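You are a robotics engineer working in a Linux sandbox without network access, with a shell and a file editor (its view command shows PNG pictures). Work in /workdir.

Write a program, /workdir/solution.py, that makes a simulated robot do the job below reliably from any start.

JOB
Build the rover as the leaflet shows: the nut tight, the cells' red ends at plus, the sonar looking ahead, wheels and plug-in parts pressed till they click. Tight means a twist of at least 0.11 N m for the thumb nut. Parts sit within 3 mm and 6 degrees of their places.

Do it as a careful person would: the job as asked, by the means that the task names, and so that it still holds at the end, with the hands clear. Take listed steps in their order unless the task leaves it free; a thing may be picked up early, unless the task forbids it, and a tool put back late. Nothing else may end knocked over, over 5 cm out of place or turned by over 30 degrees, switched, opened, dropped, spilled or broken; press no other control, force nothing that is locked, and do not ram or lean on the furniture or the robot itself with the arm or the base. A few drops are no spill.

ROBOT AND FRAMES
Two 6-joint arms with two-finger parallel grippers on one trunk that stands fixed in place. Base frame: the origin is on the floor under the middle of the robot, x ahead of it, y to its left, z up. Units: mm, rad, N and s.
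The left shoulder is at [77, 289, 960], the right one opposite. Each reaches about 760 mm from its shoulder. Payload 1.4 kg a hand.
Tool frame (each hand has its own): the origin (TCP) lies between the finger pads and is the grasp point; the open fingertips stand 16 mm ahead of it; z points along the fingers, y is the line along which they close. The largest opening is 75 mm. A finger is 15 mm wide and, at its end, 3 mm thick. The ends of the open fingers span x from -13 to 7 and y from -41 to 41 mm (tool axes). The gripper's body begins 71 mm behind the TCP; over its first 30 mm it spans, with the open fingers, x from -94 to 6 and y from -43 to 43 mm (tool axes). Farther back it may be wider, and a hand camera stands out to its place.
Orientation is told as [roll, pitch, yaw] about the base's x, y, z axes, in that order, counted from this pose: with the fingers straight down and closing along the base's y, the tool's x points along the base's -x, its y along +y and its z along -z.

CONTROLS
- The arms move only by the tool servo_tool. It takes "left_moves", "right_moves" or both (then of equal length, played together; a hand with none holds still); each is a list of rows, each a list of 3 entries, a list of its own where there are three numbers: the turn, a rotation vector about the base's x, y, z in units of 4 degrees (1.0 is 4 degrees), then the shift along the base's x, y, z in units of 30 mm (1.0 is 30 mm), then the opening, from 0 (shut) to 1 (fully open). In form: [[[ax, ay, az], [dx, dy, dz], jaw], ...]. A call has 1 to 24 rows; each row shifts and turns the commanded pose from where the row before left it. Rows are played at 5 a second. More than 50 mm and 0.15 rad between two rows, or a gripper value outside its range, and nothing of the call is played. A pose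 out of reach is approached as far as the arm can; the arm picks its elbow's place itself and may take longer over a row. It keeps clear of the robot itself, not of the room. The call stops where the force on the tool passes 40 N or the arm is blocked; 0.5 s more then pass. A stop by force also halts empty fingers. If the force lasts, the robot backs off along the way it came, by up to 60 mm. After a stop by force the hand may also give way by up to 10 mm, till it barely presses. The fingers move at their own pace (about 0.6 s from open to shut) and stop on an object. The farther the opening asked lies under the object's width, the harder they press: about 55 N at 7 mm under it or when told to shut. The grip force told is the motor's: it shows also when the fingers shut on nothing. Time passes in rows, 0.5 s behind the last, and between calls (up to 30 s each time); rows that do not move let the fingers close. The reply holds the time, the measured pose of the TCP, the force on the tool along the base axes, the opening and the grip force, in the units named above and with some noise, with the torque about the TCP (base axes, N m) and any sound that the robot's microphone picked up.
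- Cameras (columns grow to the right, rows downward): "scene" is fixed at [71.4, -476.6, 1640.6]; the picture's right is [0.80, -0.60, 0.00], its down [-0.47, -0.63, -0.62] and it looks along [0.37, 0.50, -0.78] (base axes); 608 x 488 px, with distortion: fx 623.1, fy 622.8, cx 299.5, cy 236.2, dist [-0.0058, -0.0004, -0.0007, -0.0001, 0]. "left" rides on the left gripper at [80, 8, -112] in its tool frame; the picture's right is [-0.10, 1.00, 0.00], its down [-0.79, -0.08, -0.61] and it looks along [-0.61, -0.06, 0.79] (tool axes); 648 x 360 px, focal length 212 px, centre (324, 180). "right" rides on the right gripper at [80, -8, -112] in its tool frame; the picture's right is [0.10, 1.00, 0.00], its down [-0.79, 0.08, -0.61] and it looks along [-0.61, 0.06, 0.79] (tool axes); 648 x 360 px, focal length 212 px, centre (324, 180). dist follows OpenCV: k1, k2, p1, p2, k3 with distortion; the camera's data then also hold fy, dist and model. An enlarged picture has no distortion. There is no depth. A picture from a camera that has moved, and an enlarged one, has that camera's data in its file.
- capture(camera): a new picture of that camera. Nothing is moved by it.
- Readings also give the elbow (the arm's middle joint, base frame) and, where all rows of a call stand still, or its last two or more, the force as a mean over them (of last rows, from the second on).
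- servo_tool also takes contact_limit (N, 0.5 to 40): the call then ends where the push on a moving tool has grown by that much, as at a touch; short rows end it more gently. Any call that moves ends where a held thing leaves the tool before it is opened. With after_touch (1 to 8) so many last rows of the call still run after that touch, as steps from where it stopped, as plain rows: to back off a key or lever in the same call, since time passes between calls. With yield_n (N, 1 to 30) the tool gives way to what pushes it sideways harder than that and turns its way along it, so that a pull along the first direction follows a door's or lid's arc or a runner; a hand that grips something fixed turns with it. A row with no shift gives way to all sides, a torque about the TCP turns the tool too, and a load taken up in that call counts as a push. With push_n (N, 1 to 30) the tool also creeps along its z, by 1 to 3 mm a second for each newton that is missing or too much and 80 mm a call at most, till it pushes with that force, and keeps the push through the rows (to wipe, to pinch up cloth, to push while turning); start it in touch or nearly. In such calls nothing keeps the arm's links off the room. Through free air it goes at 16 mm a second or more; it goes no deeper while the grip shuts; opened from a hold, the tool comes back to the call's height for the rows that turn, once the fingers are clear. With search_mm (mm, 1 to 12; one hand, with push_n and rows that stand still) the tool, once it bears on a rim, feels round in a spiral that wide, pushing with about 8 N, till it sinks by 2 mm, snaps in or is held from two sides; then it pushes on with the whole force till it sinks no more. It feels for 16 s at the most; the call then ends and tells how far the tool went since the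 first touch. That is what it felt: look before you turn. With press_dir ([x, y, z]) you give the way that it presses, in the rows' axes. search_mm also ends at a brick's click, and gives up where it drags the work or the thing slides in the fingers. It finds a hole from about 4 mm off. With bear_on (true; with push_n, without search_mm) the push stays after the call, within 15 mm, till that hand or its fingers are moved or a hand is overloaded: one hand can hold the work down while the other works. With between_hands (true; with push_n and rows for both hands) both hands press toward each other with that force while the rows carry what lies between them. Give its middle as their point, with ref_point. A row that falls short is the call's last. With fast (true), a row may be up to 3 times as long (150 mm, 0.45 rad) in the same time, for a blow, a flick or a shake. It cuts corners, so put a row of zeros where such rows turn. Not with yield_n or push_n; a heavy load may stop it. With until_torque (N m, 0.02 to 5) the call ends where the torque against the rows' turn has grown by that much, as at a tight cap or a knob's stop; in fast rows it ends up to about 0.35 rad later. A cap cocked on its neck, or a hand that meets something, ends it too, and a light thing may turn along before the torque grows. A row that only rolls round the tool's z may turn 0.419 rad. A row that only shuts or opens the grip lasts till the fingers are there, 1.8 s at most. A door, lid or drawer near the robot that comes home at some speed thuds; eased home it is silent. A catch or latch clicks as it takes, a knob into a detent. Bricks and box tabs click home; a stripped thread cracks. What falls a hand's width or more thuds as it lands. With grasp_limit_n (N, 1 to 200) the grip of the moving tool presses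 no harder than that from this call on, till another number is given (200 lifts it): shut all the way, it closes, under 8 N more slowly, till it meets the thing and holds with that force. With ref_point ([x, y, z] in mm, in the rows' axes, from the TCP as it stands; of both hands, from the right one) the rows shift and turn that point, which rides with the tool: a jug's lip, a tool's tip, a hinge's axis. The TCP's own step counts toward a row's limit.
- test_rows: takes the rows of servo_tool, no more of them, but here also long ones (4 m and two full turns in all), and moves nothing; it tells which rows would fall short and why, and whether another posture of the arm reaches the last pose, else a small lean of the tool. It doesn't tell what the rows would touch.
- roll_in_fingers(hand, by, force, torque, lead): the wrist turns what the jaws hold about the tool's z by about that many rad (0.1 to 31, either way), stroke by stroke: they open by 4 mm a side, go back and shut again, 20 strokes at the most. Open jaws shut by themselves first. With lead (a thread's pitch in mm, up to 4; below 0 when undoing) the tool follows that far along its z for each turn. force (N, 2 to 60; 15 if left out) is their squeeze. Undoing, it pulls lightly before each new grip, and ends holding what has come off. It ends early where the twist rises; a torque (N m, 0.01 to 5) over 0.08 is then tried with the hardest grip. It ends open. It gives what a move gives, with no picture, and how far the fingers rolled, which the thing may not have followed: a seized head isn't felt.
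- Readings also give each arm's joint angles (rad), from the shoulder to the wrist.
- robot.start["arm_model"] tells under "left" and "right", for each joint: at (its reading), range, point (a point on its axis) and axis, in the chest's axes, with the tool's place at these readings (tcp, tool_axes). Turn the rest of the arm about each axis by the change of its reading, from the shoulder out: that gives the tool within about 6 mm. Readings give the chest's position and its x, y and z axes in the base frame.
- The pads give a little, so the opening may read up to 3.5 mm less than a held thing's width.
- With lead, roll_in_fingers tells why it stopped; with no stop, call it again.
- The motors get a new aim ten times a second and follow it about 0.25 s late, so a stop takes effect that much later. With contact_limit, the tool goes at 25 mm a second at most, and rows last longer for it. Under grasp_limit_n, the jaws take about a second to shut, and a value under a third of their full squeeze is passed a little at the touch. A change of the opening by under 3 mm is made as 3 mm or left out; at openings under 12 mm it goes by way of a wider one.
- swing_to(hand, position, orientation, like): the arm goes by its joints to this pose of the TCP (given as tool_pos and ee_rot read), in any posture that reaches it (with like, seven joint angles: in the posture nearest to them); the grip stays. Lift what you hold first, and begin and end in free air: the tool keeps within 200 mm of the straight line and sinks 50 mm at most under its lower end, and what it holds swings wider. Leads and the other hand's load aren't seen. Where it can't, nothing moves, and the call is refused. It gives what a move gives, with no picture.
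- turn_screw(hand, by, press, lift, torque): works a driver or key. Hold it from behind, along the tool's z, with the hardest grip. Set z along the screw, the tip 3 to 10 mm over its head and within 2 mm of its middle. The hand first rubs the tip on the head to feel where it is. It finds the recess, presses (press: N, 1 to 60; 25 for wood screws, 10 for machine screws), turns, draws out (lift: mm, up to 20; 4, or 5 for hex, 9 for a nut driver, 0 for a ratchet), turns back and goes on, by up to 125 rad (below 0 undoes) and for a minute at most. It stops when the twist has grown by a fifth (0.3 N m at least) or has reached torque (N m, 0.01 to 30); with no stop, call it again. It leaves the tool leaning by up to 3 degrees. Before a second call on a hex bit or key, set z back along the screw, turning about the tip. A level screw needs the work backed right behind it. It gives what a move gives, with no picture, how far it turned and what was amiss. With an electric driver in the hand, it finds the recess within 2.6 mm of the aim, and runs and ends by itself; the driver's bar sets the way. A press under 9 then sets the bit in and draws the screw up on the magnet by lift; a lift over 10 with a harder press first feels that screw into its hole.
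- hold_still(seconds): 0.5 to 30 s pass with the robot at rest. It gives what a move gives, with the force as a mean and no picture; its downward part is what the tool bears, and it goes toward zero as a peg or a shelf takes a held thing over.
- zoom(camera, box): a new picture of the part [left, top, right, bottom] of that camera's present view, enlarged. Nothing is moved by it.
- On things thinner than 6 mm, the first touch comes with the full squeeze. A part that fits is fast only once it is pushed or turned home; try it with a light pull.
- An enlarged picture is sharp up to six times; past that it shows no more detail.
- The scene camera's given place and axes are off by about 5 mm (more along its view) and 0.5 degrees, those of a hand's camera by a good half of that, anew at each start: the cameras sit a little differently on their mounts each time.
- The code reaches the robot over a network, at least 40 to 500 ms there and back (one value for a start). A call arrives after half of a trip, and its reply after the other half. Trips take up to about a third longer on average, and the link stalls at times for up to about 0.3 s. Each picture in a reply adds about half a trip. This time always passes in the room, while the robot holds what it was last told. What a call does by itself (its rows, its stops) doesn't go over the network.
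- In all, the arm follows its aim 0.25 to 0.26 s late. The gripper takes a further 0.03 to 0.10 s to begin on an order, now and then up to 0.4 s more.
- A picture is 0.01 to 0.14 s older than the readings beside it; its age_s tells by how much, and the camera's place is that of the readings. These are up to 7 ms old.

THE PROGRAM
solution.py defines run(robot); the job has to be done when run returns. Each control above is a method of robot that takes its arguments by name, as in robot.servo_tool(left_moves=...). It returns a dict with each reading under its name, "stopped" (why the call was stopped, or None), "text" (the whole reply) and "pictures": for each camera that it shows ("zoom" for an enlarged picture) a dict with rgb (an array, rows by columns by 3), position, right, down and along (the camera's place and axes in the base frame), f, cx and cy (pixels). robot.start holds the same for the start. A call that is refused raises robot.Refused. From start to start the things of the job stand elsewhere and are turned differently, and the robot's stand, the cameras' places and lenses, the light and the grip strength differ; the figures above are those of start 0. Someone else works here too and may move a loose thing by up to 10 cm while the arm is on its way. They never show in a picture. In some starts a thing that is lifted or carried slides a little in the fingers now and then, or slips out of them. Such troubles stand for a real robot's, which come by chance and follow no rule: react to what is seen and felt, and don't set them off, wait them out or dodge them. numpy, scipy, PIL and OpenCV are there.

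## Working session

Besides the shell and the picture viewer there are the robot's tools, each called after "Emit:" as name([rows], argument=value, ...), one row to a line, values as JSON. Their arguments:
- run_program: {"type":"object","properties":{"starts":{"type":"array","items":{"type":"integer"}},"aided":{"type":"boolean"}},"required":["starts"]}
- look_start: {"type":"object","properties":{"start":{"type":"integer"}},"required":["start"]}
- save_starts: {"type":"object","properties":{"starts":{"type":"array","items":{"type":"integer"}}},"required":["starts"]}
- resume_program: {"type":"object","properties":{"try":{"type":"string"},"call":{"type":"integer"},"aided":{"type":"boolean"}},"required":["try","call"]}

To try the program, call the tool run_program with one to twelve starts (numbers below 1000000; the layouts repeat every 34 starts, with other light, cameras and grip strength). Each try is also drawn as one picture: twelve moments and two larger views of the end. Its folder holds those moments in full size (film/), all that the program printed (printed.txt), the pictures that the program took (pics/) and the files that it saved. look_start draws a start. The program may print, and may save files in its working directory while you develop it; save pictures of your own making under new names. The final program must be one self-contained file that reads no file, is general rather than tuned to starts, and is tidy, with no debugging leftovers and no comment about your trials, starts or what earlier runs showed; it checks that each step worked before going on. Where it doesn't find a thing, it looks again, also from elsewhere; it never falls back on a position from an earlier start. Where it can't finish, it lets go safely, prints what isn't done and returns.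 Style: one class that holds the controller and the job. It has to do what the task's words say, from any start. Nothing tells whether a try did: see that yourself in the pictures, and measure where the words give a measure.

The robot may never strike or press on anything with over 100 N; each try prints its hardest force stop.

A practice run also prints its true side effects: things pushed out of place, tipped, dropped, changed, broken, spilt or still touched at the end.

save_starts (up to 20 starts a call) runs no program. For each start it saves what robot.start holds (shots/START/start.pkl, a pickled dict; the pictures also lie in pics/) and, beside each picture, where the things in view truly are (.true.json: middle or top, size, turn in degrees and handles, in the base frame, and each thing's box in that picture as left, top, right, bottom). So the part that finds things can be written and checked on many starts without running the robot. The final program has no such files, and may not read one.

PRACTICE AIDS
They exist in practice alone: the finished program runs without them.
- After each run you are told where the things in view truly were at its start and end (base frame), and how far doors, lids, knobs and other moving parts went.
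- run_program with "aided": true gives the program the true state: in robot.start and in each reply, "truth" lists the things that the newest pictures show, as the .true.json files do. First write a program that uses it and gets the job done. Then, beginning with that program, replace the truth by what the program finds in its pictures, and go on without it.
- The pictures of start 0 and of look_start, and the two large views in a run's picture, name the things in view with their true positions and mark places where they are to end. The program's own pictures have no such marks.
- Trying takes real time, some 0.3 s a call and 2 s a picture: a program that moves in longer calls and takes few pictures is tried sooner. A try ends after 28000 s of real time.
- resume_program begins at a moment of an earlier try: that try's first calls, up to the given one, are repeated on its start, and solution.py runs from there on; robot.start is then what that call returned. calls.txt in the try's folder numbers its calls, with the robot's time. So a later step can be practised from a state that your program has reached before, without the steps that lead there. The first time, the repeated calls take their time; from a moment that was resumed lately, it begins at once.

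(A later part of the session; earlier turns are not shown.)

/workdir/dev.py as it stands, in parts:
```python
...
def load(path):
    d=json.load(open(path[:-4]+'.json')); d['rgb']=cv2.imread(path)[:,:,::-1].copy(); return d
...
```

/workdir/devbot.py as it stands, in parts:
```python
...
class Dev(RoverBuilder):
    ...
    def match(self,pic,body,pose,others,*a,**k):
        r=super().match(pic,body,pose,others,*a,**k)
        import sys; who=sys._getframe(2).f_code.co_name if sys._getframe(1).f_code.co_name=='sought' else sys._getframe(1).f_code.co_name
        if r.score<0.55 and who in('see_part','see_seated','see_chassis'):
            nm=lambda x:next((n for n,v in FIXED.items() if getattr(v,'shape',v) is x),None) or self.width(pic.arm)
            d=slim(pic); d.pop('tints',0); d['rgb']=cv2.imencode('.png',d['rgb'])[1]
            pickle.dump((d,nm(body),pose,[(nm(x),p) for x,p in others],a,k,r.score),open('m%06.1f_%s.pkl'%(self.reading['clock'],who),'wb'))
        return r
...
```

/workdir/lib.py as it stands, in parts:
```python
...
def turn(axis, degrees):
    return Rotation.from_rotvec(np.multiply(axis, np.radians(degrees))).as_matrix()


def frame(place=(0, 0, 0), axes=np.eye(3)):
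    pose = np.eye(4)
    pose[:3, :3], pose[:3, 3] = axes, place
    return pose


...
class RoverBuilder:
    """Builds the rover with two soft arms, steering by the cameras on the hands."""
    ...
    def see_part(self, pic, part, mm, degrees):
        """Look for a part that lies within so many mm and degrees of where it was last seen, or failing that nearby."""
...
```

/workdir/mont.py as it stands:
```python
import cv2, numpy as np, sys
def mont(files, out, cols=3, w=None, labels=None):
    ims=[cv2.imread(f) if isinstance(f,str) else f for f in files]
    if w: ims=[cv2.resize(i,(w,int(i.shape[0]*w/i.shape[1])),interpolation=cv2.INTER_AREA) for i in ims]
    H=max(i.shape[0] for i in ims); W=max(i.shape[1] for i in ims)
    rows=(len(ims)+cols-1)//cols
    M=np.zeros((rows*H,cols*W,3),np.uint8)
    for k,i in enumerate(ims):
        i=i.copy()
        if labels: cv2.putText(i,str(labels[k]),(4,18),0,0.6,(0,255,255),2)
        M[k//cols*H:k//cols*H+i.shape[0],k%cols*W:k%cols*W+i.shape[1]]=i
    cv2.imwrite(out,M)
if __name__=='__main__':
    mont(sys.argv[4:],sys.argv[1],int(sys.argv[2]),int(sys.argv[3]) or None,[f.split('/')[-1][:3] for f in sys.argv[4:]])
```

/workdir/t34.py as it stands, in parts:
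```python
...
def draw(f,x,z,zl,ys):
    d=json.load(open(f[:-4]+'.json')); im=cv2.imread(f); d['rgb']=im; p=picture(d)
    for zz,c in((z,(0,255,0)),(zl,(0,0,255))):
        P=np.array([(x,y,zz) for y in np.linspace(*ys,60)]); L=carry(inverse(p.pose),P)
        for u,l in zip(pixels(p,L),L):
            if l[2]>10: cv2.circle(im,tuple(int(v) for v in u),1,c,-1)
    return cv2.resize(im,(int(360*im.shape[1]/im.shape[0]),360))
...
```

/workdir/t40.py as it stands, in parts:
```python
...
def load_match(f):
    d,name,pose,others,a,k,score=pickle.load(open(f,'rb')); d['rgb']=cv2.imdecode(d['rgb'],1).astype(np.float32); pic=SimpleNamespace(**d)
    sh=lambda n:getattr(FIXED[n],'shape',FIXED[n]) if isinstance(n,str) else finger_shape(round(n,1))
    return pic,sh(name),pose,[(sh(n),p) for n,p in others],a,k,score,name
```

```bash
cd /workdir; awk '$1>=1233 && $1<=1356' runs/065_start6/log.txt | sed 's/  */ /g; s/\[ /[/g' | cut -c1-120; cat at.py; python3 at.py 065_start6 3 520 1242 1246 1253 1264 1272 1279
```

```text
1233.9 inspect wheel 0.93 465 [-3.5 0.1 -0.2 0. -1.4 -4.2] loose [-3.3 0. -0.8] sw 0.11 d 181
1233.9 plan wheel left SEAT [6. 6.] 43.0
1242.8 part wheel 0.55 479 [-0.8 0. 1.2 -0.4 0.2 -1.5] sw 0.34
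1246.1 part wheel 0.40 479 [1. -0.2 1.2 -0.4 0.2 -1.4] sw 0.24
1249.2 trim 1 [0 0 0 -11 -6 21] [0 0 0 -8 -6 25]
1251.4 grip 43.0 42.5 [-0.3 0. 1.5 -0. -0. 0. ]
1253.8 slid 0.9 [-1.6 -2.5 4.9 0.7 -0.4 2.7]
1253.8 load wheel 0.90 446 [0. -0. 0. -0. -0. 0.] sw 0.20
1262.5 load wheel 0.91 446 [0. -0. -0. -0. -0.2 0. ] sw 0.18
1262.5 miss [8.9 -0.6 21.4 -0.6 1.1 0.1]
1264.8 load wheel 0.91 439 [0. -0. 0. 0. 0.1 0. ] sw 0.15
1264.8 miss [-1.7 -0.3 -1.3 -0.5 0.4 -0. ]
1264.8 load wheel 0.91 440 [0. -0. -0. 0. 0.1 -0. ] sw 0.15
1264.8 miss [6.8 -5.2 2.4 -0.4 0.6 0. ]
1272.2 slid 0.91 [0. 0.2 0.4 -0.5 0. -0.2]
1272.2 load wheel 0.91 429 [-0. 0. 0. 0. -0. -0.] sw 0.11
1272.2 load wheel 0.90 431 [0. 0. 0. 0. 0. -0.] sw 0.09
1272.2 miss [-1.1 -0.4 -1. -0.9 0.1 -0.2]
1275.2 trim 1 [0 0 0 0 20 11] [-2 0 2 0 13 10]
1275.2 load wheel 0.90 429 [0. 0. 0. 0. 0.1 -0. ] sw 0.08
1275.2 miss [-2.8 1.8 -0.3 -0.3 0.8 -0.8]
1277.8 trim 1 [0 0 0 0 7 0] [0 0 0 0 10 4]
1277.8 load wheel 0.89 428 [0. 0. 0. 0. 0.1 -0. ] sw 0.07
1277.8 miss [-3.7 2.9 -0. -0.1 1.3 -1.1]
1277.8 load wheel 0.87 429 [0. 0. 0. 0. 0.1 0. ] sw 0.08
1277.8 miss [3.6 -3.1 -0.1 -0. 1.4 -1.1]
1280.9 load wheel 0.89 424 [-0. 0. 0. 0. 0.1 -0. ] sw 0.08
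1280.9 miss [0.3 1.8 1.4 0.4 1.3 -0.5]
1280.9 load wheel 0.89 423 [-0. 0. 0. 0. 0.1 0. ] sw 0.08
1280.9 miss [0.3 1.8 1.3 0.3 1.5 -0.6]
1280.9 force [-2.45 1.47 0.27] [375.65 95.28]
1287.5 load wheel 0.91 433 [0.5 0.1 0.4 -0.2 -0.6 1.4] sw -0.07
1287.5 miss [-3.9 -1.2 -1.4 -0.7 -0.5 -1.4]
1289.9 trim 1 [0 -5 0 -13 -4 -23] [0 -5 15 -17 -7 -18]
1289.9 load wheel 0.91 441 [0.5 0.1 0.4 -0.2 -0.7 1.3] sw -0.06
1289.9 miss [-1.9 -2. -2.9 -0.6 -1.5 -0.3]
1292.5 trim 1 [-7 -4 0 -7 23 -10] [-2 -3 0 -4 19 -12]
1292.5 load wheel 0.91 440 [0.6 0.1 0.5 -0.2 -0.6 1.3] sw -0.06
1292.5 miss [-2.8 0.3 -0.8 0.6 -0.9 0.2]
1292.5 load wheel 0.91 440 [0.5 0.1 0.5 -0.2 -0.6 1.3] sw -0.08
1292.5 miss [5.8 -4.7 2.8 0.7 -0.5 0.2]
1299.4 slid 0.9 [0. -0. -1. -0.4 0. -1.5]
1299.4 load wheel 0.90 433 [-0. -0. -0. -0. -0. -0.] sw 0.07
1299.4 load wheel 0.91 432 [0. 0. 0. -0. 0. 0.1] sw 0.04
1299.4 miss [-2.3 0.7 -0.7 0.6 0.1 -0.3]
1302.5 trim 1 [0 0 0 0 14 12] [-1 -3 4 -3 9 9]
1302.5 load wheel 0.91 434 [-0. -0. 0. -0. 0. 0.1] sw 0.05
1302.5 miss [-2.2 0.7 -0.6 0.9 0.4 -1. ]
1305.0 trim 1 [0 0 0 0 12 11] [-2 1 -2 3 14 8]
1305.0 load wheel 0.90 432 [-0. 0. 0. -0. -0. 0.1] sw 0.05
1305.0 miss [-4.1 2.6 0.3 1.4 1.2 -1.5]
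1307.7 trim 1 [0 0 0 0 -4 12] [0 0 -4 4 0 18]
1307.7 load wheel 0.90 432 [0. 0. 0. -0. 0. 0.1] sw 0.05
1307.7 miss [-3.5 3.4 0.8 1.2 1.3 -2.5]
1310.2 trim 1 [0 0 0 0 -13 -8] [3 0 2 -4 -14 -5]
1310.2 load wheel 0.90 434 [0. 0. 0. 0. -0. 0.] sw 0.06
1310.2 miss [-2.1 1.7 0. 0.7 0.7 -2.1]
1310.2 load wheel 0.90 434 [0. 0. 0. -0. 0. 0.] sw 0.05
1310.2 miss [5.2 -4.4 -0.1 0.8 1. -2.1]
1313.3 load wheel 0.90 433 [-0. 0. 0. -0. -0. 0.] sw 0.05
1313.3 miss [2.4 -2.7 -0.8 0.7 0.9 -1.7]
1315.8 load wheel 0.89 429 [-0. 0. 0. -0. 0. 0.1] sw 0.05
1315.8 miss [1.7 -2.3 -0.9 0.7 1. -1.7]
1318.3 load wheel 0.90 427 [-0. 0. -0. -0. -0.1 0. ] sw 0.06
1318.3 miss [0.2 1.5 2.1 1. 0.7 -1.4]
1318.3 load wheel 0.90 428 [-0. 0. 0. -0. 0. 0.1] sw 0.04
1318.3 miss [0.1 1.1 2. 1. 0.8 -1.4]
1318.3 force [-2.63 1.67 0.41] [375.07 95.14]
1324.8 load wheel 0.91 435 [-0. 0. -0. -0. -0.3 0.2] sw 0.05
1324.8 miss [-3.3 -1.7 -0.8 -1. -0.4 -0.2]
1327.2 trim 1 [-9 0 0 -13 20 -11] [-5 0 9 -10 14 -9]
1327.2 load wheel 0.92 441 [-0. 0. -0. -0. -0.3 0.1] sw 0.05
1327.2 miss [-2.3 -1. -1.9 -0.2 0.1 -0.1]
1329.8 trim 1 [0 -5 0 -5 -4 0] [0 -2 -7 -2 -2 2]
1329.8 load wheel 0.92 449 [-0. 0. -0. -0. -0.3 0.1] sw 0.05
1329.8 miss [-0.4 0.1 -0.2 0.1 -0.5 -0.1]
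1329.8 load wheel 0.92 448 [-0. 0. 0. -0. -0.3 0.1] sw 0.05
1329.8 miss [8.2 -4.9 3.4 0.3 -0.2 -0.1]
1336.2 slid 0.9 [0.2 -1.5 7.1 -1.1 -0. -0.5]
1336.2 load wheel 0.90 406 [-0. 0. -0. 0. -0. 0.] sw 0.05
1336.2 load wheel 0.90 399 [0. 0. 0. 0. 0. -0.] sw 0.05
1336.2 miss [-1.7 -3. 0.5 -0.7 0.1 -0.5]
1339.4 trim 1 [0 0 0 -14 6 0] [0 2 -2 0 0 2]
1339.4 load wheel 0.90 401 [0. 0. 0. -0. -0.1 0. ] sw 0.05
1339.4 miss [-1.4 -2.8 0.6 -0.6 0. -0.6]
1342.0 trim 1 [0 0 0 -13 3 0] [0 -2 0 -18 7 -2]
1342.0 load wheel 0.91 406 [0. 0. 0. -0. -0. -0.1] sw 0.05
1342.0 miss [0.6 0.4 0.6 0.2 -0.4 -0.6]
1344.5 trim 1 [0 0 0 0 -12 -10] [-1 0 2 -1 0 -3]
1344.5 load wheel 0.91 406 [0. 0. 0. -0. 0. -0.1] sw 0.04
1344.5 miss [0.5 0.4 0.6 0.4 -0.3 -0.4]
1347.0 trim 1 [0 0 0 0 -12 -8] [0 3 -19 7 -5 -7]
1347.0 load wheel 0.92 412 [0. 0. 0. -0. -0. -0.1] sw 0.05
1347.0 miss [3.3 1.7 2.5 0.7 -1. 0. ]
1349.3 trim 0 [0 0 0 7 -55 -8] [0 0 0 14 -55 -8]
1349.3 load wheel 0.92 412 [0. 0. 0. 0. -0.1 -0.1] sw 0.06
1349.3 miss [7.7 -7.5 0.9 -2.2 -2.8 0.8]
1351.8 trim 1 [0 0 0 -7 -12 0] [0 -1 -2 -4 -11 -2]
1351.8 load wheel 0.92 411 [0.1 -0. 0.1 0. -0.1 -0.1] sw 0.06
1351.8 miss [16.8 -14.5 0.9 -2.3 -3.3 0.9]
1354.3 load wheel 0.87 384 [0.1 0. 0. 0. 0. -0.2] sw 0.06
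1354.3 miss [-0.9 0.3 1.5 -2.3 -3.4 3.6]
1354.3 load wheel 0.86 384 [0. 0. 0. 0. 0. -0.1] sw 0.05
1354.3 miss [-0.9 -0.7 0.6 -2.3 -3.4 3.6]
1354.3 force [-0.22 -0.55 0.48] [375.33 96.02]
"""at.py RUN cols width clocks... -> tmp/m.png"""
from t40 import *
import sys,subprocess
run=sys.argv[1]; Z_=[(pic_time(run,c)[0],c) for c in zooms(run)]; fs=[]
for t in map(float,sys.argv[4:]):
    tt,c=min(Z_,key=lambda z:abs(z[0]-t)); print('%.0f'%tt,c,end='; '); fs.append('runs/%s/pics/%03d_zoom.png'%(run,c))
subprocess.run(['python3','mont.py','tmp/m.png',sys.argv[2],sys.argv[3],*fs])
1243 750; 1246 753; 1256 757; 1265 763; 1272 768; 1278 771; 
```

View /workdir/tmp/m.png

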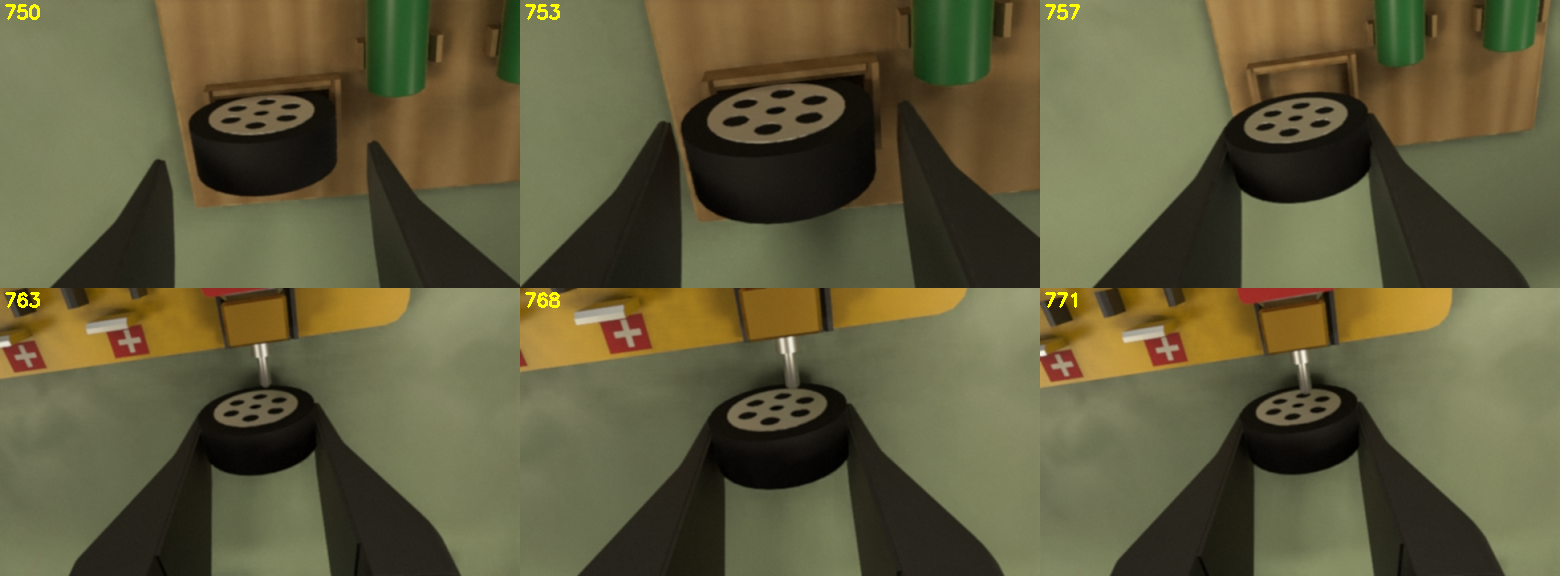

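```bash
cd /workdir; grep -h "wheel" runs/065_start*/log.txt | grep -c "plan"; for s in 1 3 4 6 7 8 9 11 12 25 29; do echo "== $s"; awk '/CK .* mount the wheel/{on=1} /CK .* (press the wheels|mount the cell)/{on=0} on' runs/065_start$s/log.txt | grep " plan \| part \| force \| inspect \| setback " | sed 's/  */ /g; s/\[ /[/g' | cut -c1-70 | head -14; done 2>/dev/null
```

```text
41
== 1
 896.1 plan wheel left SEAT [6. 6.] 43.0
 910.6 part wheel 0.61 477 [2.9 -2.3 1.2 0.2 0.1 1.2] sw 0.29
 918.0 part wheel 0.42 484 [1.3 -1.5 1.4 0.4 0.2 2.3] sw 0.20
 961.0 force [-2.14 1.77 0.13] [379.89 93.92]
 967.7 inspect wheel 0.97 458 [-2. 0.1 0.1 -0. -0.4 -3.2] loose [-2.1 
 967.7 plan wheel left SEAT [0. 0.] 43.0
 972.6 part wheel 0.51 490 [1. -8.3 1.5 0.5 0.2 1. ] sw 0.29
 980.0 part wheel 0.15 509 [1.6 0.8 1. 0.2 0.1 0.6] sw 0.21
1032.1 force [2.07 -2.64 -0.98] [380.65 94.71]
1038.5 inspect wheel 0.94 368 [2.8 -0.5 -0.1 -0.1 -0.5 0.5] loose [2.9
== 3
 859.4 plan wheel left [451. 449.] [30. 30.] 16.0
 873.8 part wheel 0.49 220 [4.2 -5.2 0.8 -0.3 0.1 -0.7] sw 0.05
 880.0 part wheel 0.37 216 [-1.1 0.8 -0.9 0.1 -0. 1.2] sw -0.04
 901.4 part wheel 0.94 226 [-1.4 -0.3 1.2 -0.1 -0.1 -0.2] sw 0.24
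 901.4 plan wheel left SEAT [0. 0.] 43.0
 907.3 part wheel 0.95 511 [-2.9 -1.9 1.5 0.1 0.1 0.1] sw 0.06
 911.1 part wheel 0.93 493 [0.2 0.9 1.9 0.2 0.1 0.1] sw 0.04
 949.3 force [-1.08 3.45 5.81] [491.17 205.86]
 975.2 force [2.7 0.95 -1.49] [491.76 202.77]
 980.6 inspect wheel 0.95 365 [2.2 -0.3 0.4 0. -0.5 0.2] loose [1.9 -0
 980.6 plan wheel left [451. 449.] [42. 42.] 16.0
 987.1 part wheel 0.40 234 [2.9 -2.6 1.6 -0.2 0.1 1.3] sw 0.17
 998.7 part wheel 0.49 188 [-1.1 -0.4 0.3 -0.3 0.1 -0.4] sw 0.15
1025.6 part wheel 0.79 272 [1.6 -0.6 2.2 0.2 0. 0.2] sw 0.14
== 4
1397.7 plan wheel left SEAT [0. 0.] 43.0
1409.7 part wheel 0.46 504 [0.2 -3. 1.3 0.2 -0. 2.6] sw 0.31
1418.2 part wheel 0.35 498 [-0.3 -1.2 1.2 0.2 0. 2.4] sw 0.17
1456.4 force [-0.52 1.55 0.57] [430.74 -83.37]
1489.3 force [-2.85 3.8 0.35] [431.71 -84.29]
1495.1 inspect wheel 0.92 405 [-5. -0.3 -0.2 0.1 -8.9 -2.4] loose [-4.
1495.1 plan wheel left [393. 49.] [6. 6.] 16.0
1501.5 part wheel 0.29 228 [-3.4 0.4 -0.3 0.1 -0. 6.6] sw -0.07
1501.5 setback the wheel is not where it was
1663.6 setback a wheel is nowhere to be seen
1760.3 plan wheel left [393. 49.] [6. 6.] 43.0
1766.3 part wheel 0.03 477 [0.2 4.7 -0. 0. 0. -2.9] sw 0.02
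1766.3 setback the wheel is not where it was
1957.9 setback a wheel is nowhere to be seen
== 6
1154.5 plan wheel left SEAT [0. 0.] 43.0
1171.7 part wheel 0.92 520 [-1.5 2.2 0.1 -0.1 0.2 0. ] sw 0.19
1178.2 part wheel 0.91 500 [0.2 -0.7 0.8 -0.1 0.2 -0. ] sw 0.20
1227.5 force [-2.42 2. 0.76] [376.71 93.03]
1233.9 inspect wheel 0.93 465 [-3.5 0.1 -0.2 0. -1.4 -4.2] loose [-3.3
1233.9 plan wheel left SEAT [6. 6.] 43.0
1242.8 part wheel 0.55 479 [-0.8 0. 1.2 -0.4 0.2 -1.5] sw 0.34
1246.1 part wheel 0.40 479 [1. -0.2 1.2 -0.4 0.2 -1.4] sw 0.24
1280.9 force [-2.45 1.47 0.27] [375.65 95.28]
1318.3 force [-2.63 1.67 0.41] [375.07 95.14]
1354.3 force [-0.22 -0.55 0.48] [375.33 96.02]
1380.6 force [-1.29 0.33 0.93] [375.72 96.52]
1420.0 force [2.19 -2.6 2.62] [376.22 98.17]
1470.5 force [0.2 -0.1 0.8] [374.47 103.53]
== 7
== 8
1004.9 plan wheel left SEAT [0. 0.] 43.0
1016.5 part wheel 0.49 534 [-3.1 -7.5 1.7 0.6 -0. 1.1] sw 0.36
1025.9 part wheel 0.18 493 [1.6 0.2 0.6 0. -0. 1.3] sw 0.12
1060.8 force [-2.63 4.14 -0.06] [377.49 -119.29]
1067.2 inspect wheel 0.93 473 [-2.2 0.2 0.3 -0. -0.1 -1.6] loose [-2.5
1067.2 plan wheel left [353. 7.] [6. 6.] 16.0
1073.5 part wheel 0.35 239 [-5.6 -3. -0.2 -0.2 -0. 5.5] sw -0.03
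1073.5 setback the wheel is not where it was
1273.7 setback a wheel is nowhere to be seen
1330.6 plan wheel right SEAT [6. 6.] 43.0
1344.3 part wheel 0.95 137 [-0.3 -2.2 0.4 0.1 -0. -0.2] sw 0.12
1350.8 part wheel 0.95 202 [-0.3 1.3 0.6 -0.1 -0. 0.1] sw 0.12
1369.6 setback the chassis is not where it was
1391.9 part wheel 0.82 497 [2. -1.9 0.6 0. -0.1 -2.8] sw 0.15
== 9
 851.0 plan wheel left SEAT [6. 6.] 43.0
 862.7 part wheel 0.37 501 [5. -5.9 0.8 0.2 0.1 6. ] sw 0.13
 862.7 setback the wheel is not where it was
 878.5 plan wheel left SEAT [0. 0.] 43.0
 884.7 part wheel 0.80 504 [1. -0.8 0.9 -0. -0.1 0.2] sw 0.07
 891.2 part wheel 0.77 493 [-0.1 0. 1.3 0.1 0. -0.1] sw 0.03
 929.7 force [0.6 0.8 -0.2] [351.94 -119.63]
 958.1 force [-2.2 4.23 0.36] [349.89 -124.26]
 964.4 inspect wheel 0.92 473 [-1.9 0.2 0.4 -0.1 0. -1.6] loose [-2.2 
 964.4 plan wheel left [327. 17.] [0. 0.] 16.0
 972.2 part wheel 0.74 223 [4.2 -0.3 1. -0.5 -0.3 -0.2] sw 0.47
 978.7 part wheel 0.45 289 [-0.4 0.9 0.6 0. 0. 0.3] sw 0.29
1002.9 part wheel 0.94 253 [5.5 -5.3 0.1 -0.1 0.1 0.3] sw 0.09
1002.9 plan wheel right SEAT [0. 0.] 43.0
== 11
 775.3 plan wheel left SEAT [6. 6.] 43.0
 789.4 part wheel 0.37 501 [-3. -8.8 0.9 0.3 -0. 6.1] sw 0.10
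 789.4 setback the wheel is not where it was
 803.8 plan wheel left SEAT [6. 6.] 43.0
 810.8 part wheel 0.53 489 [1.7 6.5 1. -0.5 0.1 -2.2] sw 0.27
 817.0 part wheel 0.36 504 [1.3 1.2 1. -0.3 0.1 -2.8] sw 0.17
 850.8 force [-2.21 2.83 0.62] [366.2 82.92]
 856.2 inspect wheel 0.97 465 [-2.5 -0.5 0.3 0.1 0. -0.9] loose [-2.7 
 856.2 plan wheel left [331. 209.] [0. 0.] 16.0
 862.4 part wheel 0.62 244 [5.4 -3.8 0.5 -0.2 0. 0.8] sw 0.13
 869.1 part wheel 0.00 216 [0. 0.2 -0. -0. 0. -0.1] sw 0.00
 887.7 part wheel 0.94 248 [-0.8 -1.6 0.4 0.1 -0.1 -0.4] sw 0.16
 887.7 plan wheel left SEAT [6. 6.] 43.0
 893.1 part wheel 0.96 501 [-1.2 0.5 0.8 -0. 0. -0.1] sw 0.07
== 12
== 25
1019.4 plan wheel left [385. 207.] [18. 18.] 16.0
1030.9 part wheel 0.71 245 [-3.7 -1.1 1. -0.6 0. -1.2] sw 0.49
1037.0 part wheel 0.14 219 [-0.8 0.5 -0.2 -0.2 0. -1.8] sw 0.01
1058.5 part wheel 0.95 246 [-5.4 2.9 -0. 0.1 -0.1 -1.3] sw 0.18
1058.5 plan wheel left SEAT [0. 0.] 43.0
1064.3 part wheel 0.94 488 [-0. 0. 0.4 0.2 -0.1 0.2] sw 0.16
1068.2 part wheel 0.93 493 [-0.6 0. 0.7 0. -0. -0.1] sw 0.13
1108.4 force [-3.28 2.48 0.47] [425.54 78.61]
1113.9 inspect wheel 0.95 465 [-2.4 -0.3 -0. 0. 0.1 0.7] loose [-2.4 -
1113.9 plan wheel left [385. 207.] [24. 24.] 16.0
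1121.7 part wheel 0.78 248 [-0.6 -2.8 0.6 -0.4 -0. 0.7] sw 0.11
1129.6 part wheel 0.35 276 [-1.6 -1.7 -0.1 0.2 -0. -2.1] sw 0.06
1151.1 part wheel 0.94 250 [-6.4 3.6 0.3 -0.1 0.1 -2. ] sw 0.17
1151.1 plan wheel left SEAT [12. 12.] 43.0
== 29
 972.9 plan wheel left [333. 17.] [0. 0.] 16.0
 985.0 part wheel 0.90 222 [2.8 -3.4 1. -0.1 0. -0.2] sw 0.26
 990.6 part wheel 0.83 219 [-1.2 0.5 0.2 -0.1 0. 0. ] sw 0.20
1011.5 part wheel 0.93 223 [1.4 -2.9 0.6 -0.1 0. -0.8] sw 0.14
1011.5 plan wheel right SEAT [6. 6.] 43.0
1022.7 part wheel 0.95 472 [0.1 -1.8 0.2 -0.1 0.1 -0.6] sw 0.11
1028.3 part wheel 0.94 479 [-2.2 2.4 0.8 -0.1 0.1 0.4] sw 0.08
1063.6 force [-1.73 -2.23 0.84] [361.12 -116.82]
1069.3 inspect wheel 0.95 459 [2. -0.4 0.1 -0. -0.3 -0.2] loose [2.1 -
1069.3 plan wheel left SEAT [0. 0.] 43.0
1079.4 part wheel 0.49 534 [2.3 0.1 0.9 -0.3 0. -3.2] sw 0.22
1083.9 part wheel 0.39 495 [1.4 2.4 1.4 -0.2 0. -2. ] sw 0.18
1127.3 force [0.35 -0.21 0.95] [361.25 -119.53]
1160.7 force [-2.54 4.54 0.73] [361.92 -120.5 ]
```

```bash
cd /workdir; cat t44.py; sed -n 1,60p src/g_see.py; grep -h "clue wheel" runs/065_start{1,6,8,11,29}/log.txt | head -12 | cut -c1-100; python3 - <<'E'
import json,glob
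for s in (1,6,8):
    for f in glob.glob('/workdir/shots/%d/pics/*scene*.true.json'%s):
        d=json.load(open(f)); d=d if isinstance(d,list) else d.get('things',d)
        for t in d:
            if 'wheel' in t['name']: print(s,{k:v for k,v in t.items() if k!='box'})
E
```

```text
"""t44.py files... : redo saved low-score matches, overlay -> tmp/m.png"""
from t40 import *
import sys
b=RoverBuilder.__new__(RoverBuilder); b.random=np.random.default_rng(0); ims=[]
for f in sys.argv[1:]:
    pic,body,pose,others,a,k,score,name=load_match(f); r=b.match(pic,body,pose,others,*a,**k)
    print(f[-28:],name,'was %.2f now %.2f'%(score,r.score),r.count,np.round(gap(pose,r.pose)*(1,1,1,57,57,57),1),a[:2])
    im=dev.draw(pic,[(body,r.local)]+others,1); im=cv2.resize(im,(648,360)); cv2.putText(im,f[-24:],(4,16),0,.55,(0,255,255),2); ims.append(im)
while len(ims)%2: ims.append(0*ims[0])
cv2.imwrite('tmp/m.png',np.vstack([np.hstack(ims[i:i+2]) for i in range(0,len(ims),2)]))

    # ------------------------------------------------------------ looking

    def photo(self, arm, point, span):
        """An enlarged picture that shows about span mm round a point."""
        camera = self.tool(arm) @ self.mount(arm)
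        local = carry(inverse(camera), point)
        half = arm.lens.size / 2 / np.clip(arm.lens.size[1] * local[2] / (arm.lens.f * span), 1, 6)
        middle = np.clip(pixels(arm.lens, local), half, arm.lens.size - half)
        return self.snap(arm, np.r_[middle - half, middle + half])

    def snap(self, arm, box):
        reply = self.robot.zoom(camera=arm.side, box=[int(round(side)) for side in box])
        self.note({**self.reading, "heard": "", **reply})
        pic = picture(reply["pictures"]["zoom"])
        pic.arm, pic.motors, pic.trend = arm, self.motors(arm), arm.trend
        pic.fingers = finger_shape(round(self.width(arm) + (1.5 if arm.load else 0), 1))
        self.place_camera(pic)
        return pic

    def place_camera(self, pic):
        pic.joints = pic.motors + self.bend(pic.arm, pic.motors, pic.trend)
        pic.tool = links(pic.arm, pic.joints)[0]
        pic.pose = pic.tool @ self.mount(pic.arm)

    def scenery(self, pic, without=None):
        """All known things but one, with their poses in the camera's axes."""
        things = [(pic.fingers, pic.tool)] + ([] if without is CHASSIS else [(CHASSIS, self.chassis)])
        for part in self.parts:
            if part is not without:
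                holder = next((arm for arm in self.arms if arm.load is part), None)
                things.append((part.kind.shape, self.tool(holder) @ part.held if holder else self.pose_of(part)))
        return [(body, inverse(pic.pose) @ pose) for body, pose in things]

    def match(self, pic, body, pose, others, mm, degrees, axes=np.eye(3), seek=0.0, turns=(0,)):
        """Fit a shape that is guessed to within so many mm and degrees.

        It is first sought up to seek mm off in the picture, with each of the turns about the vertical.
        The result's mark is its score, less a little for how far it lies from the guess.
        """
        guess = inverse(pic.pose) @ pose
        starts = [guess]
        if seek:
            tries = [slide(pic, body, inverse(pic.pose) @ nudged(pose, np.r_[0, 0, 0, np.radians(by) * Z]), others, seek,
                           max(0.7, seek / 35)) for by in turns]
            starts = [start for start, _ in sorted(tries, key=lambda tried: -tried[1])]
        reaches = (5, 3, 3, 2, 1.2, 0.7, 0.5, 0.4)[0 if len(turns) > 1 else 2:]
        weight = spread(mm, degrees, pic.pose[:3, :3].T @ axes)

        def fitted(start, reaches):
            result = fit(pic, body, start, others, guess, weight, reaches)
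            result.mark = result.score - 0.006 * gap(guess, result.pose) @ weight @ gap(guess, result.pose)
            return result

        result = fitted(starts[0], reaches)
        for start in starts[1:3]:
            if result.score < 0.68:
                result = max(result, fitted(start, reaches), key=lambda tried: tried.mark)
        for _ in range(10):
            if not 0.2 < result.score < 0.68:
 105.4 clue wheel 0.79 [523. 295. 768.] [0.01 0.   1.  ]
 105.4 clue wheel 0.15 [499. 169. 764.] [-0. -0.  1.]
 135.9 clue wheel 0.84 [492. 366. 768.] [0. 0. 1.]
  99.3 clue wheel 0.29 [ 530. -101.  764.] [0. 0. 1.]
  99.3 clue wheel 0.74 [499. 216. 770.] [-0. -0.  1.]
 129.7 clue wheel 0.72 [539. 291. 767.] [-0.  0.  1.]
  83.8 clue wheel 0.13 [ 463. -314.  766.] [ 0. -0.  1.]
  83.8 clue wheel 0.32 [ 505. -129.  766.] [-0. -0.  1.]
  83.8 clue wheel 0.77 [516. 159. 769.] [0. 0. 1.]
  83.8 clue wheel 0.73 [520. 239. 770.] [0. 0. 1.]
1099.4 clue wheel 0.36 [518. 242. 764.] [0. 0. 1.]
1099.4 clue wheel 0.28 [519. 260. 752.] [1.   0.   0.01]
1 {'name': 'rover wheel', 'centre': [492.0, 364.0, 768.0], 'size': [44.0, 44.0, 16.0], 'yaw': -157.0, 'tilt': 90, 'foot_top_z': [743.0, 792.0]}
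1 {'name': 'rover wheel', 'centre': [523.0, 291.0, 768.0], 'size': [44.0, 44.0, 16.0], 'yaw': -157.0, 'tilt': 90, 'foot_top_z': [743.0, 792.0]}
1 {'name': 'wheel rest', 'centre': [474.0, 314.0, 747.0], 'size': [150.0, 130.0, 14.0], 'yaw': -67.0, 'tilt': 0, 'foot_top_z': [740.0, 754.0]}
6 {'name': 'rover wheel', 'centre': [536.0, 290.0, 768.0], 'size': [44.0, 44.0, 16.0], 'yaw': 153.0, 'tilt': 90, 'foot_top_z': [743.0, 792.0]}
6 {'name': 'rover wheel', 'centre': [500.0, 218.0, 768.0], 'size': [44.0, 44.0, 16.0], 'yaw': 153.0, 'tilt': 90, 'foot_top_z': [743.0, 792.0]}
6 {'name': 'wheel rest', 'centre': [487.0, 270.0, 747.0], 'size': [150.0, 130.0, 14.0], 'yaw': -117.0, 'tilt': 0, 'foot_top_z': [740.0, 754.0]}
8 {'name': 'rover wheel', 'centre': [519.0, 235.0, 768.0], 'size': [44.0, 44.0, 16.0], 'yaw': 177.0, 'tilt': 90, 'foot_top_z': [743.0, 792.0]}
8 {'name': 'rover wheel', 'centre': [515.0, 155.0, 768.0], 'size': [44.0, 44.0, 16.0], 'yaw': 177.0, 'tilt': 90, 'foot_top_z': [743.0, 792.0]}
```

```bash
cd /workdir; cat > t46.py <<'E'
from t40 import *
import sys,glob
b=RoverBuilder.__new__(RoverBuilder); b.random=np.random.default_rng(0); ims=[]
for f in sorted(glob.glob('runs/065_start*/m*see_part.pkl')):
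    pic,body,pose,others,a,k,score,name=load_match(f)
    if name!='wheel' or pose[2,3]<765 or abs(pose[2,0])>0.5: continue
    best=None
    for lean in (0,-12,12,-24,24):
        g=pose@frame(-21.5*Z)@frame(axes=turn(Y,lean))@frame(21.5*Z)
        r=b.match(pic,body,g,others,(4,4,1.5),(5,5,5),seek=10,turns=(0,))
        if best is None or r.score>best.score: best=r
    r=best; gp=np.kron(np.eye(2),pose[:3,:3].T)@gap(pose,r.pose)
    print(f[9:32],'was %.2f now %.2f'%(score,r.score),np.round(gp*(1,1,1,57,57,57),1),'sw %.2f'%r.swell)
    im=dev.draw(pic,[(body,r.local)],1); im=cv2.resize(im,(486,270)); cv2.putText(im,f[9:28],(4,16),0,.55,(0,255,255),2); ims.append(im)
ims=ims[:12]
while len(ims)%3: ims.append(0*ims[0])
cv2.imwrite('tmp/m.png',np.vstack([np.hstack(ims[i:i+3]) for i in range(0,len(ims),3)]))
E
OMP_NUM_THREADS=1 python3 t46.py
```

```text
start1/m0918.0_see_part was 0.35 now 0.75 [ 1.3  0.2  6.  -0.6 -0.1 -1.4] sw 0.12
start1/m0972.6_see_part was 0.49 now 0.74 [ 5.5 -2.7  5.1  1.6 -0.  -0.6] sw 0.20
start1/m0980.0_see_part was 0.31 now 0.74 [-3.9  1.3  6.   1.3  0.  -1.3] sw 0.09
start29/m1079.4_see_par was 0.49 now 0.72 [-2.3 -1.   5.   0.1 -0.2 -0.3] sw 0.28
start29/m1083.9_see_par was 0.37 now 0.72 [-1.9  0.8  6.8 -1.1 -0.1  3.2] sw 0.15
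start4/m2312.6_see_part was 0.09 now 0.12 [  5.6   4.9   0.8  -0.2 -10.8   2.1] sw 0.16
start4/m2857.3_see_part was 0.29 now 0.44 [-6.4 -3.  -0.3 -0.1  2.2 -0.9] sw -0.03
start4/m3554.2_see_part was 0.10 now 0.17 [-11.6   2.7  -3.9  -1.3 -26.   -0.5] sw -0.02
start4/m3691.6_see_part was 0.01 now 0.01 [12.6 -2.3 -1.8  0.4 14.3  4.2] sw 0.01
start8/m2367.8_see_part was 0.18 now 0.48 [ 9.8  0.8 -2.   0.5 32.2 -0.1] sw 0.00
start8/m2575.2_see_part was 0.36 now 0.48 [-5.4  4.4 -1.   0.5 -0.3 -2. ] sw -0.01
start8/m2582.6_see_part was 0.49 now 0.50 [-1.5  2.4 -1.7  0.1  0.5 -1.9] sw -0.09
start8/m3981.5_see_part was 0.51 now 0.64 [-3.1 -3.2 -0.  -0.3 -4.1 -0.4] sw -0.05
```

View /workdir/tmp/m.png

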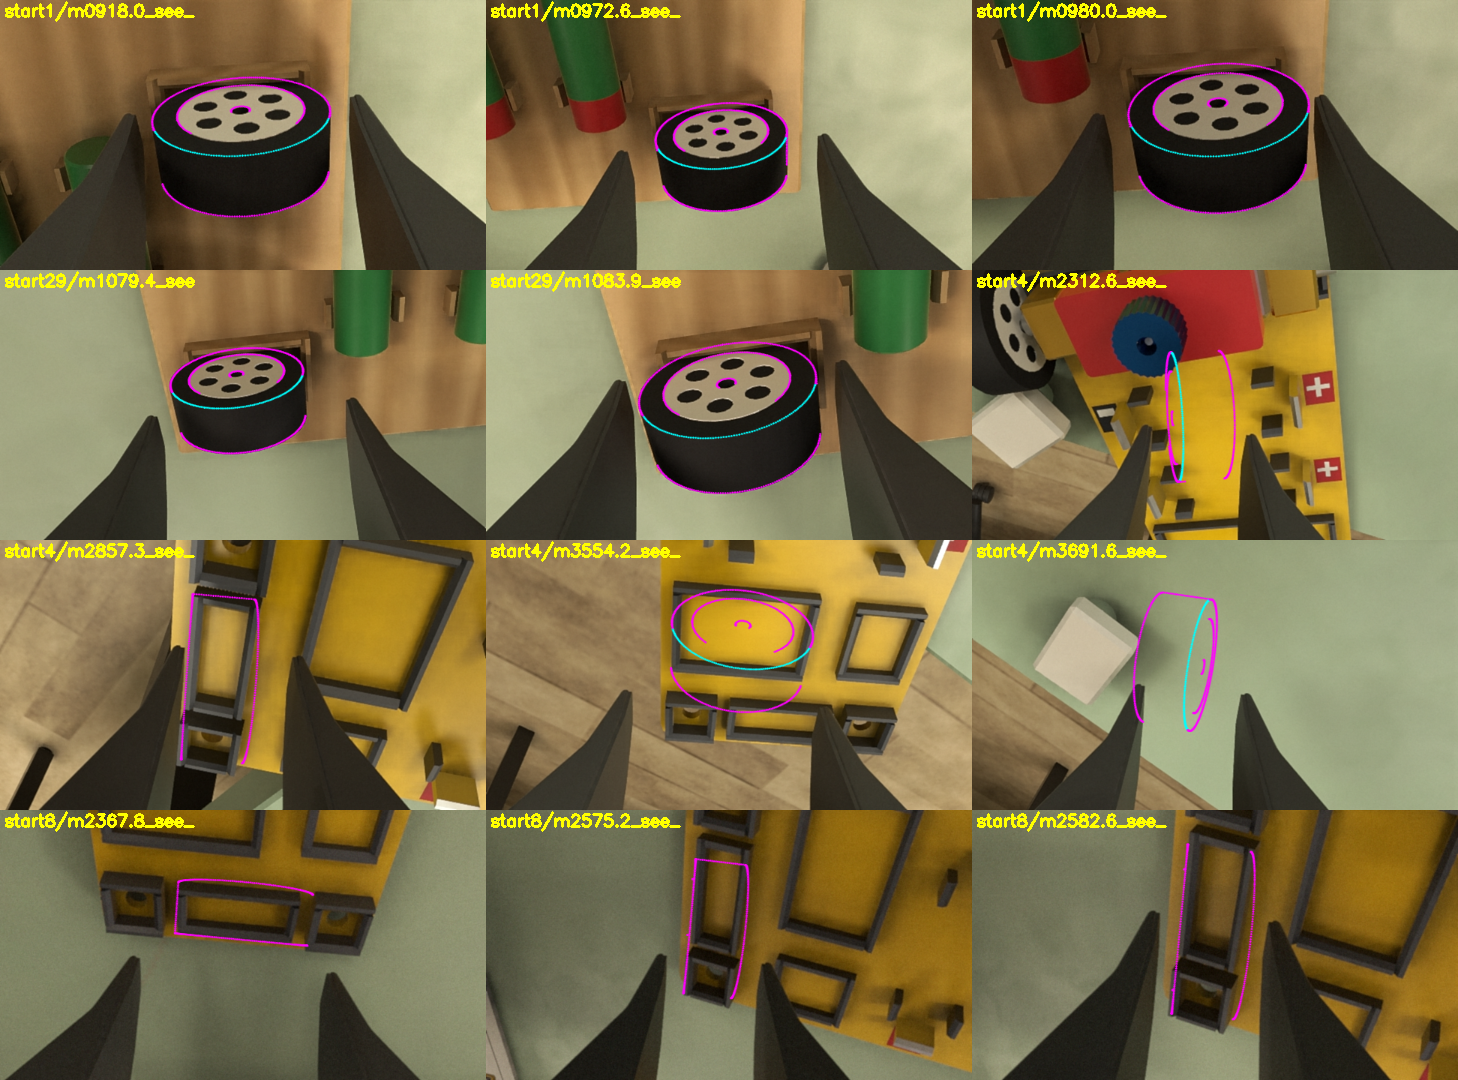

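```bash
cd /workdir
python3 - <<'E'
import glob,collections,re
import numpy as np
D=collections.defaultdict(list)
for f in sorted(glob.glob('runs/065_start*/log.txt')):
    for l in open(f):
        m=re.match(r' *([\d.]+) colour (.*) (\d+) ([\d.]+)',l)
        if m: D[m[2],float(m[1])>260].append((float(m[4]),f[14:16],int(float(m[1]))))
for k,v in sorted(D.items()):
    print(k,len(v),np.percentile([x[0] for x in v],(0,10,50)).round(2) if not k[1] else v[:14])
E
tail -12 runs/065_start12/printed.txt | cut -c1-160; grep -n "cramped\|setback\|halted\|recover" runs/065_start12/log.txt | tail -22 | cut -c1-150; sed -n 60,194p src/g_see.py
```

```text
('cell', False) 24 [0.7  0.76 0.88]
('cell', True) 1 [(0.95, '25', 1302)]
('controller', False) 12 [0.42 0.61 0.84]
('gear motor', False) 24 [0.24 0.32 0.89]
('line sensor', False) 24 [0.22 0.34 0.8 ]
('motor clamp', False) 12 [0.78 0.94 1.  ]
('motor clamp', True) 6 [(0.94, '10', 312), (1.0, '10', 334), (1.0, '10', 356), (1.0, '10', 378), (1.0, '10', 399), (1.0, '10', 422)]
('radio', False) 12 [0.75 0.85 0.89]
('radio', True) 1 [(0.8, '9/', 1376)]
('sonar', False) 14 [0.07 0.13 1.  ]
('sonar', True) 1 [(1.0, '4/', 2820)]
('tail lamp', False) 12 [0.55 0.68 0.82]
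('tail lamp', True) 1 [(0.67, '8/', 1946)]
('thumb nut', False) 12 [0.9  0.91 0.95]
('thumb nut', True) 1 [(0.92, '6/', 588)]
('wheel', False) 24 [0.36 0.48 0.59]
('wheel', True) 86 [(0.92, '11', 803), (0.13, '4/', 1536), (0.12, '4/', 1722), (0.99, '4/', 1760), (0.14, '4/', 1822), (0.05, '4/', 1859), (0.01, '4/', 1974), (0.04, '4/', 2031), (0.47, '4/', 2057), (0.0, '4/', 2299), (0.02, '4/', 2332), (0.1, '4/', 2332), (0.01, '4/', 2633), (0.14, '4/', 2653)]
Setback (find the parts): the chassis is nowhere to be seen.
Setback (mount the gear motor): the chassis is not where it was.
Setback (tighten the thumb nut): the arm did not get where it was sent.
Setback (tighten the thumb nut): the arm would come too near the robot itself.
Setback (bring the chassis within reach): the arm would come too near the robot itself.
Setback (bring the chassis within reach): the arm would come too near the robot itself.
Setback (bring the chassis within reach): the arm would come too near the robot itself.
Setback (bring the chassis within reach): the arm would come too near the robot itself.
Setback (bring the chassis within reach): the arm would come too near the robot itself.
Setback (bring the chassis within reach): the arm would come too near the robot itself.
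Setback (bring the chassis within reach): the arm would come too near the robot itself.
Not done: bring the chassis within reach, and what follows that in the leaflet.
245:1088.2 setback the arm would come too near the robot itself
246:1088.2 recover
247:1091.2 cramped
248:1091.2 setback the arm would come too near the robot itself
249:1091.2 recover
250:1093.9 cramped
251:1093.9 setback the arm would come too near the robot itself
252:1093.9 recover
253:1096.6 cramped
254:1096.6 setback the arm would come too near the robot itself
255:1096.6 recover
256:1099.6 cramped
257:1099.6 setback the arm would come too near the robot itself
258:1099.6 recover
259:1102.3 cramped
260:1102.3 setback the arm would come too near the robot itself
261:1102.3 recover
262:1105.0 cramped
263:1105.0 setback the arm would come too near the robot itself
264:1105.0 recover
265:1109.7 cramped
266:1109.7 setback the arm would come too near the robot itself
            if not 0.2 < result.score < 0.68:
                break
            jolt = self.random.multivariate_normal(np.zeros(6), np.linalg.inv(weight + spread(1.3, 5)))
            result = max(result, fitted(nudged(result.pose, jolt), (1.2, 0.7, 0.5, 0.4)), key=lambda tried: tried.mark)
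        result.local, result.pose = result.pose, pic.pose @ result.pose
        return result

    def update(self, residual, noise):
        """Kalman step on what is learnt; residual() gives what a measurement misses by, and the slopes of that."""
        prior = self.learnt.copy()
        for _ in range(4):
            miss, slopes_ = residual()
            miss, total = miss + slopes_ @ (self.learnt - prior), slopes_ @ self.doubt @ slopes_.T + noise
            gain = np.linalg.solve(total, slopes_ @ self.doubt).T
            self.adopt(prior + gain @ miss)
        if miss @ np.linalg.solve(total, miss) > 45:
            self.adopt(prior)
            return False
        self.doubt -= gain @ total @ gain.T
        return True

    def learn_mount(self, arm):
        """Find where the camera sits on the hand from the outline of the fingers."""
        for _ in range(2):
            pic = self.photo(arm, carry(self.tool(arm), (0, 0, -12)), 85)
            seen = self.match(pic, pic.fingers, pic.tool, [], 4, 0.4, seek=9)
            if seen.score > 0.55:
                break
        else:
            return False
        mount = inverse(seen.local)
        lever = swayed(mount[:3, :3], mount[:3, 3])
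        noise = lever @ np.linalg.inv(seen.weight + spread(10, 2)) @ lever.T + np.linalg.inv(spread(0.2, 0.05))
        return self.update(lambda: (gap(self.mount(arm), mount), np.eye(len(self.learnt))[arm.mount_slots]), noise)

    def resting_chassis(self):
        *place, heading = self.learnt[CHASSIS_SLOTS]
        return frame(place, turn(Z, np.degrees(heading)))

    def loosen_chassis(self, mm, degrees):
        self.doubt[[60, 61, 63], [60, 61, 63]] += np.array([mm, mm, np.radians(degrees)]) ** 2

    def expect_chassis(self, place, heading):
        """Forget where the chassis was, for a new guess."""
        self.learnt[CHASSIS_SLOTS][[0, 1, 3]] = *place, np.radians(heading)
        self.chassis = self.resting_chassis()
        self.loosen_chassis(60, 20)

    def learn_from_chassis(self, pic, seen):
        """The chassis lies flat on the table, so each sight of it tells how the arm's readings err."""
        arm = pic.arm

        def residual():
            self.place_camera(pic)
            pose, slopes_ = pic.pose @ seen.local, np.zeros((6, len(self.learnt)))
            slopes_[:, arm.joint_slots] = jacobian(arm, pic.joints, pose[:3, 3]) @ bends(arm, pic.motors, pic.trend)
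            slopes_[:, arm.mount_slots] = swayed(pic.tool[:3, :3], pose[:3, 3] - pic.pose[:3, 3])
            slopes_[:, arm.base_slots] = swayed(np.eye(3), pose[:3, 3] - carry(arm.base, arm.root))
            slopes_[:, CHASSIS_SLOTS] = -np.eye(6)[:, [0, 1, 2, 5]]
            return gap(pose, self.resting_chassis()), slopes_

        both, wobble = np.kron(np.eye(2), pic.pose[:3, :3]), 0.0012 * jacobian(arm, pic.joints, seen.pose[:3, 3])
        noise = both @ np.linalg.inv(seen.weight / 2 + spread(50, 20)) @ both.T + wobble @ wobble.T
        noise += np.linalg.inv(spread(0.2, 0.05))
        if not self.update(residual, noise):
            self.loosen_chassis(100, 60)
            self.update(residual, noise)
        self.place_camera(pic)
        self.chassis = pic.pose @ seen.local

    def see_chassis(self, pic, mm=3.0, degrees=1.0):
        others = self.scenery(pic, CHASSIS)
        seen = self.match(pic, CHASSIS, self.chassis, others, mm, degrees, seek=2.5 * mm,
                          turns=3 * np.arange(-(degrees // 2), degrees // 2 + 1))
        if seen.score > 0.6 and seen.count > 150:
            self.learn_from_chassis(pic, seen)
            return True
        return False

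    def sight_chassis(self, arm, point, mm=3.0, degrees=1.0, span=130):
        """Look at the chassis round a point; gives the picture."""
        for more in (1, 3):
            pic = self.photo(arm, point, span * more ** 0.5)
            if self.see_chassis(pic, mm * more, degrees * more):
                return pic
        raise Setback("the chassis is not where it was")

    def viewpoints(self, arm, target, near, far, count=4000):
        """Joint angles and camera poses, drawn at random, from which a point is seen clear of the fingers."""
        draw = self.random.uniform
        axes = Rotation.from_euler("ZYX", draw((-180, -50, -20), (180, 50, 20), (count, 3)), degrees=True).as_matrix() @ DOWN
        mount = self.mount(arm)
        sight = np.einsum("nij,nj->ni", axes @ mount[:3, :3], unit(draw((-0.3, -0.55, 1), (0.3, -0.3, 1), (count, 3))))
        tools = np.tile(np.eye(4), (count, 1, 1))
        tools[:, :3, :3], tools[:, :3, 3] = axes, target - sight * draw(near, far, (count, 1)) - axes @ mount[:3, 3]
        angles, room = self.feasible(arm, tools)
        good = (room > 0.2) & (sight[:, 2] < -0.3) & (tools[:, 0, 3] > 230) & (np.abs(angles[:, 0]) < 1.15)
        good[good] = headroom(grown(self.heights(), 20), tools[good], np.vstack(hand_points(FULL_OPENING))) > 30
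        return angles[good], tools[good] @ mount

    def look_from(self, target, near, far, merit):
        """Bring a camera to where it sees a target from the way, of those it can, that has the most merit; gives the arm."""
        options = []
        for arm in self.arms:
            angles, cameras = self.viewpoints(arm, target, near, far)
            marks = (merit(unit(cameras[:, :3, 3] - target)) - 0.06 * np.abs(angles - self.joints(arm)).max(axis=1)
                     - np.linalg.norm(cameras[:, :3, 3] - target, axis=1) / 2000)
            options += [(marks.max(), arm, angles[marks.argmax()])] if len(marks) else []
        if not options:
            raise Setback("a place on the table cannot be looked at")
        _, arm, angles = max(options, key=lambda option: option[0])
        self.travel(arm, angles, 3)
        return arm

    def look_down(self, target):
        return self.look_from(target, 170, 420, lambda ways: ways[:, 2])

    def calibrate(self, arm, views=6):
        """Look at the chassis in postures that differ in every joint."""
        taken, seen = [], 0
        for _ in range(views + 4):
            angles, cameras = self.viewpoints(arm, self.chassis[:3, 3], 220, 420)
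            steep = unit(cameras[:, :3, 3] - self.chassis[:3, 3])[:, 2] > 0.55
            novelty = np.min([np.linalg.norm((angles - old) * (1, 1.5, 1, 1.5, 1.5, 0.6), axis=1) for old in taken]
                             or [-np.linalg.norm(angles - FOLDED, axis=1)], axis=0)
            taken.append(angles[np.argmax(np.minimum(novelty, 1.2) + 9 * steep - 0.2 * np.abs(angles - self.joints(arm)).max(axis=1))])
            self.travel(arm, taken[-1], 3)
            rough = np.sqrt(self.doubt[arm.joint_slots, arm.joint_slots][3, 3]) * 400 + 3
            pic = self.photo(arm, self.chassis[:3, 3], 260)
            if self.see_chassis(pic, rough, rough / 4):
                seen += 1
                self.learn_tint(pic)
            if seen == views:
                break
        return seen >= 3
```

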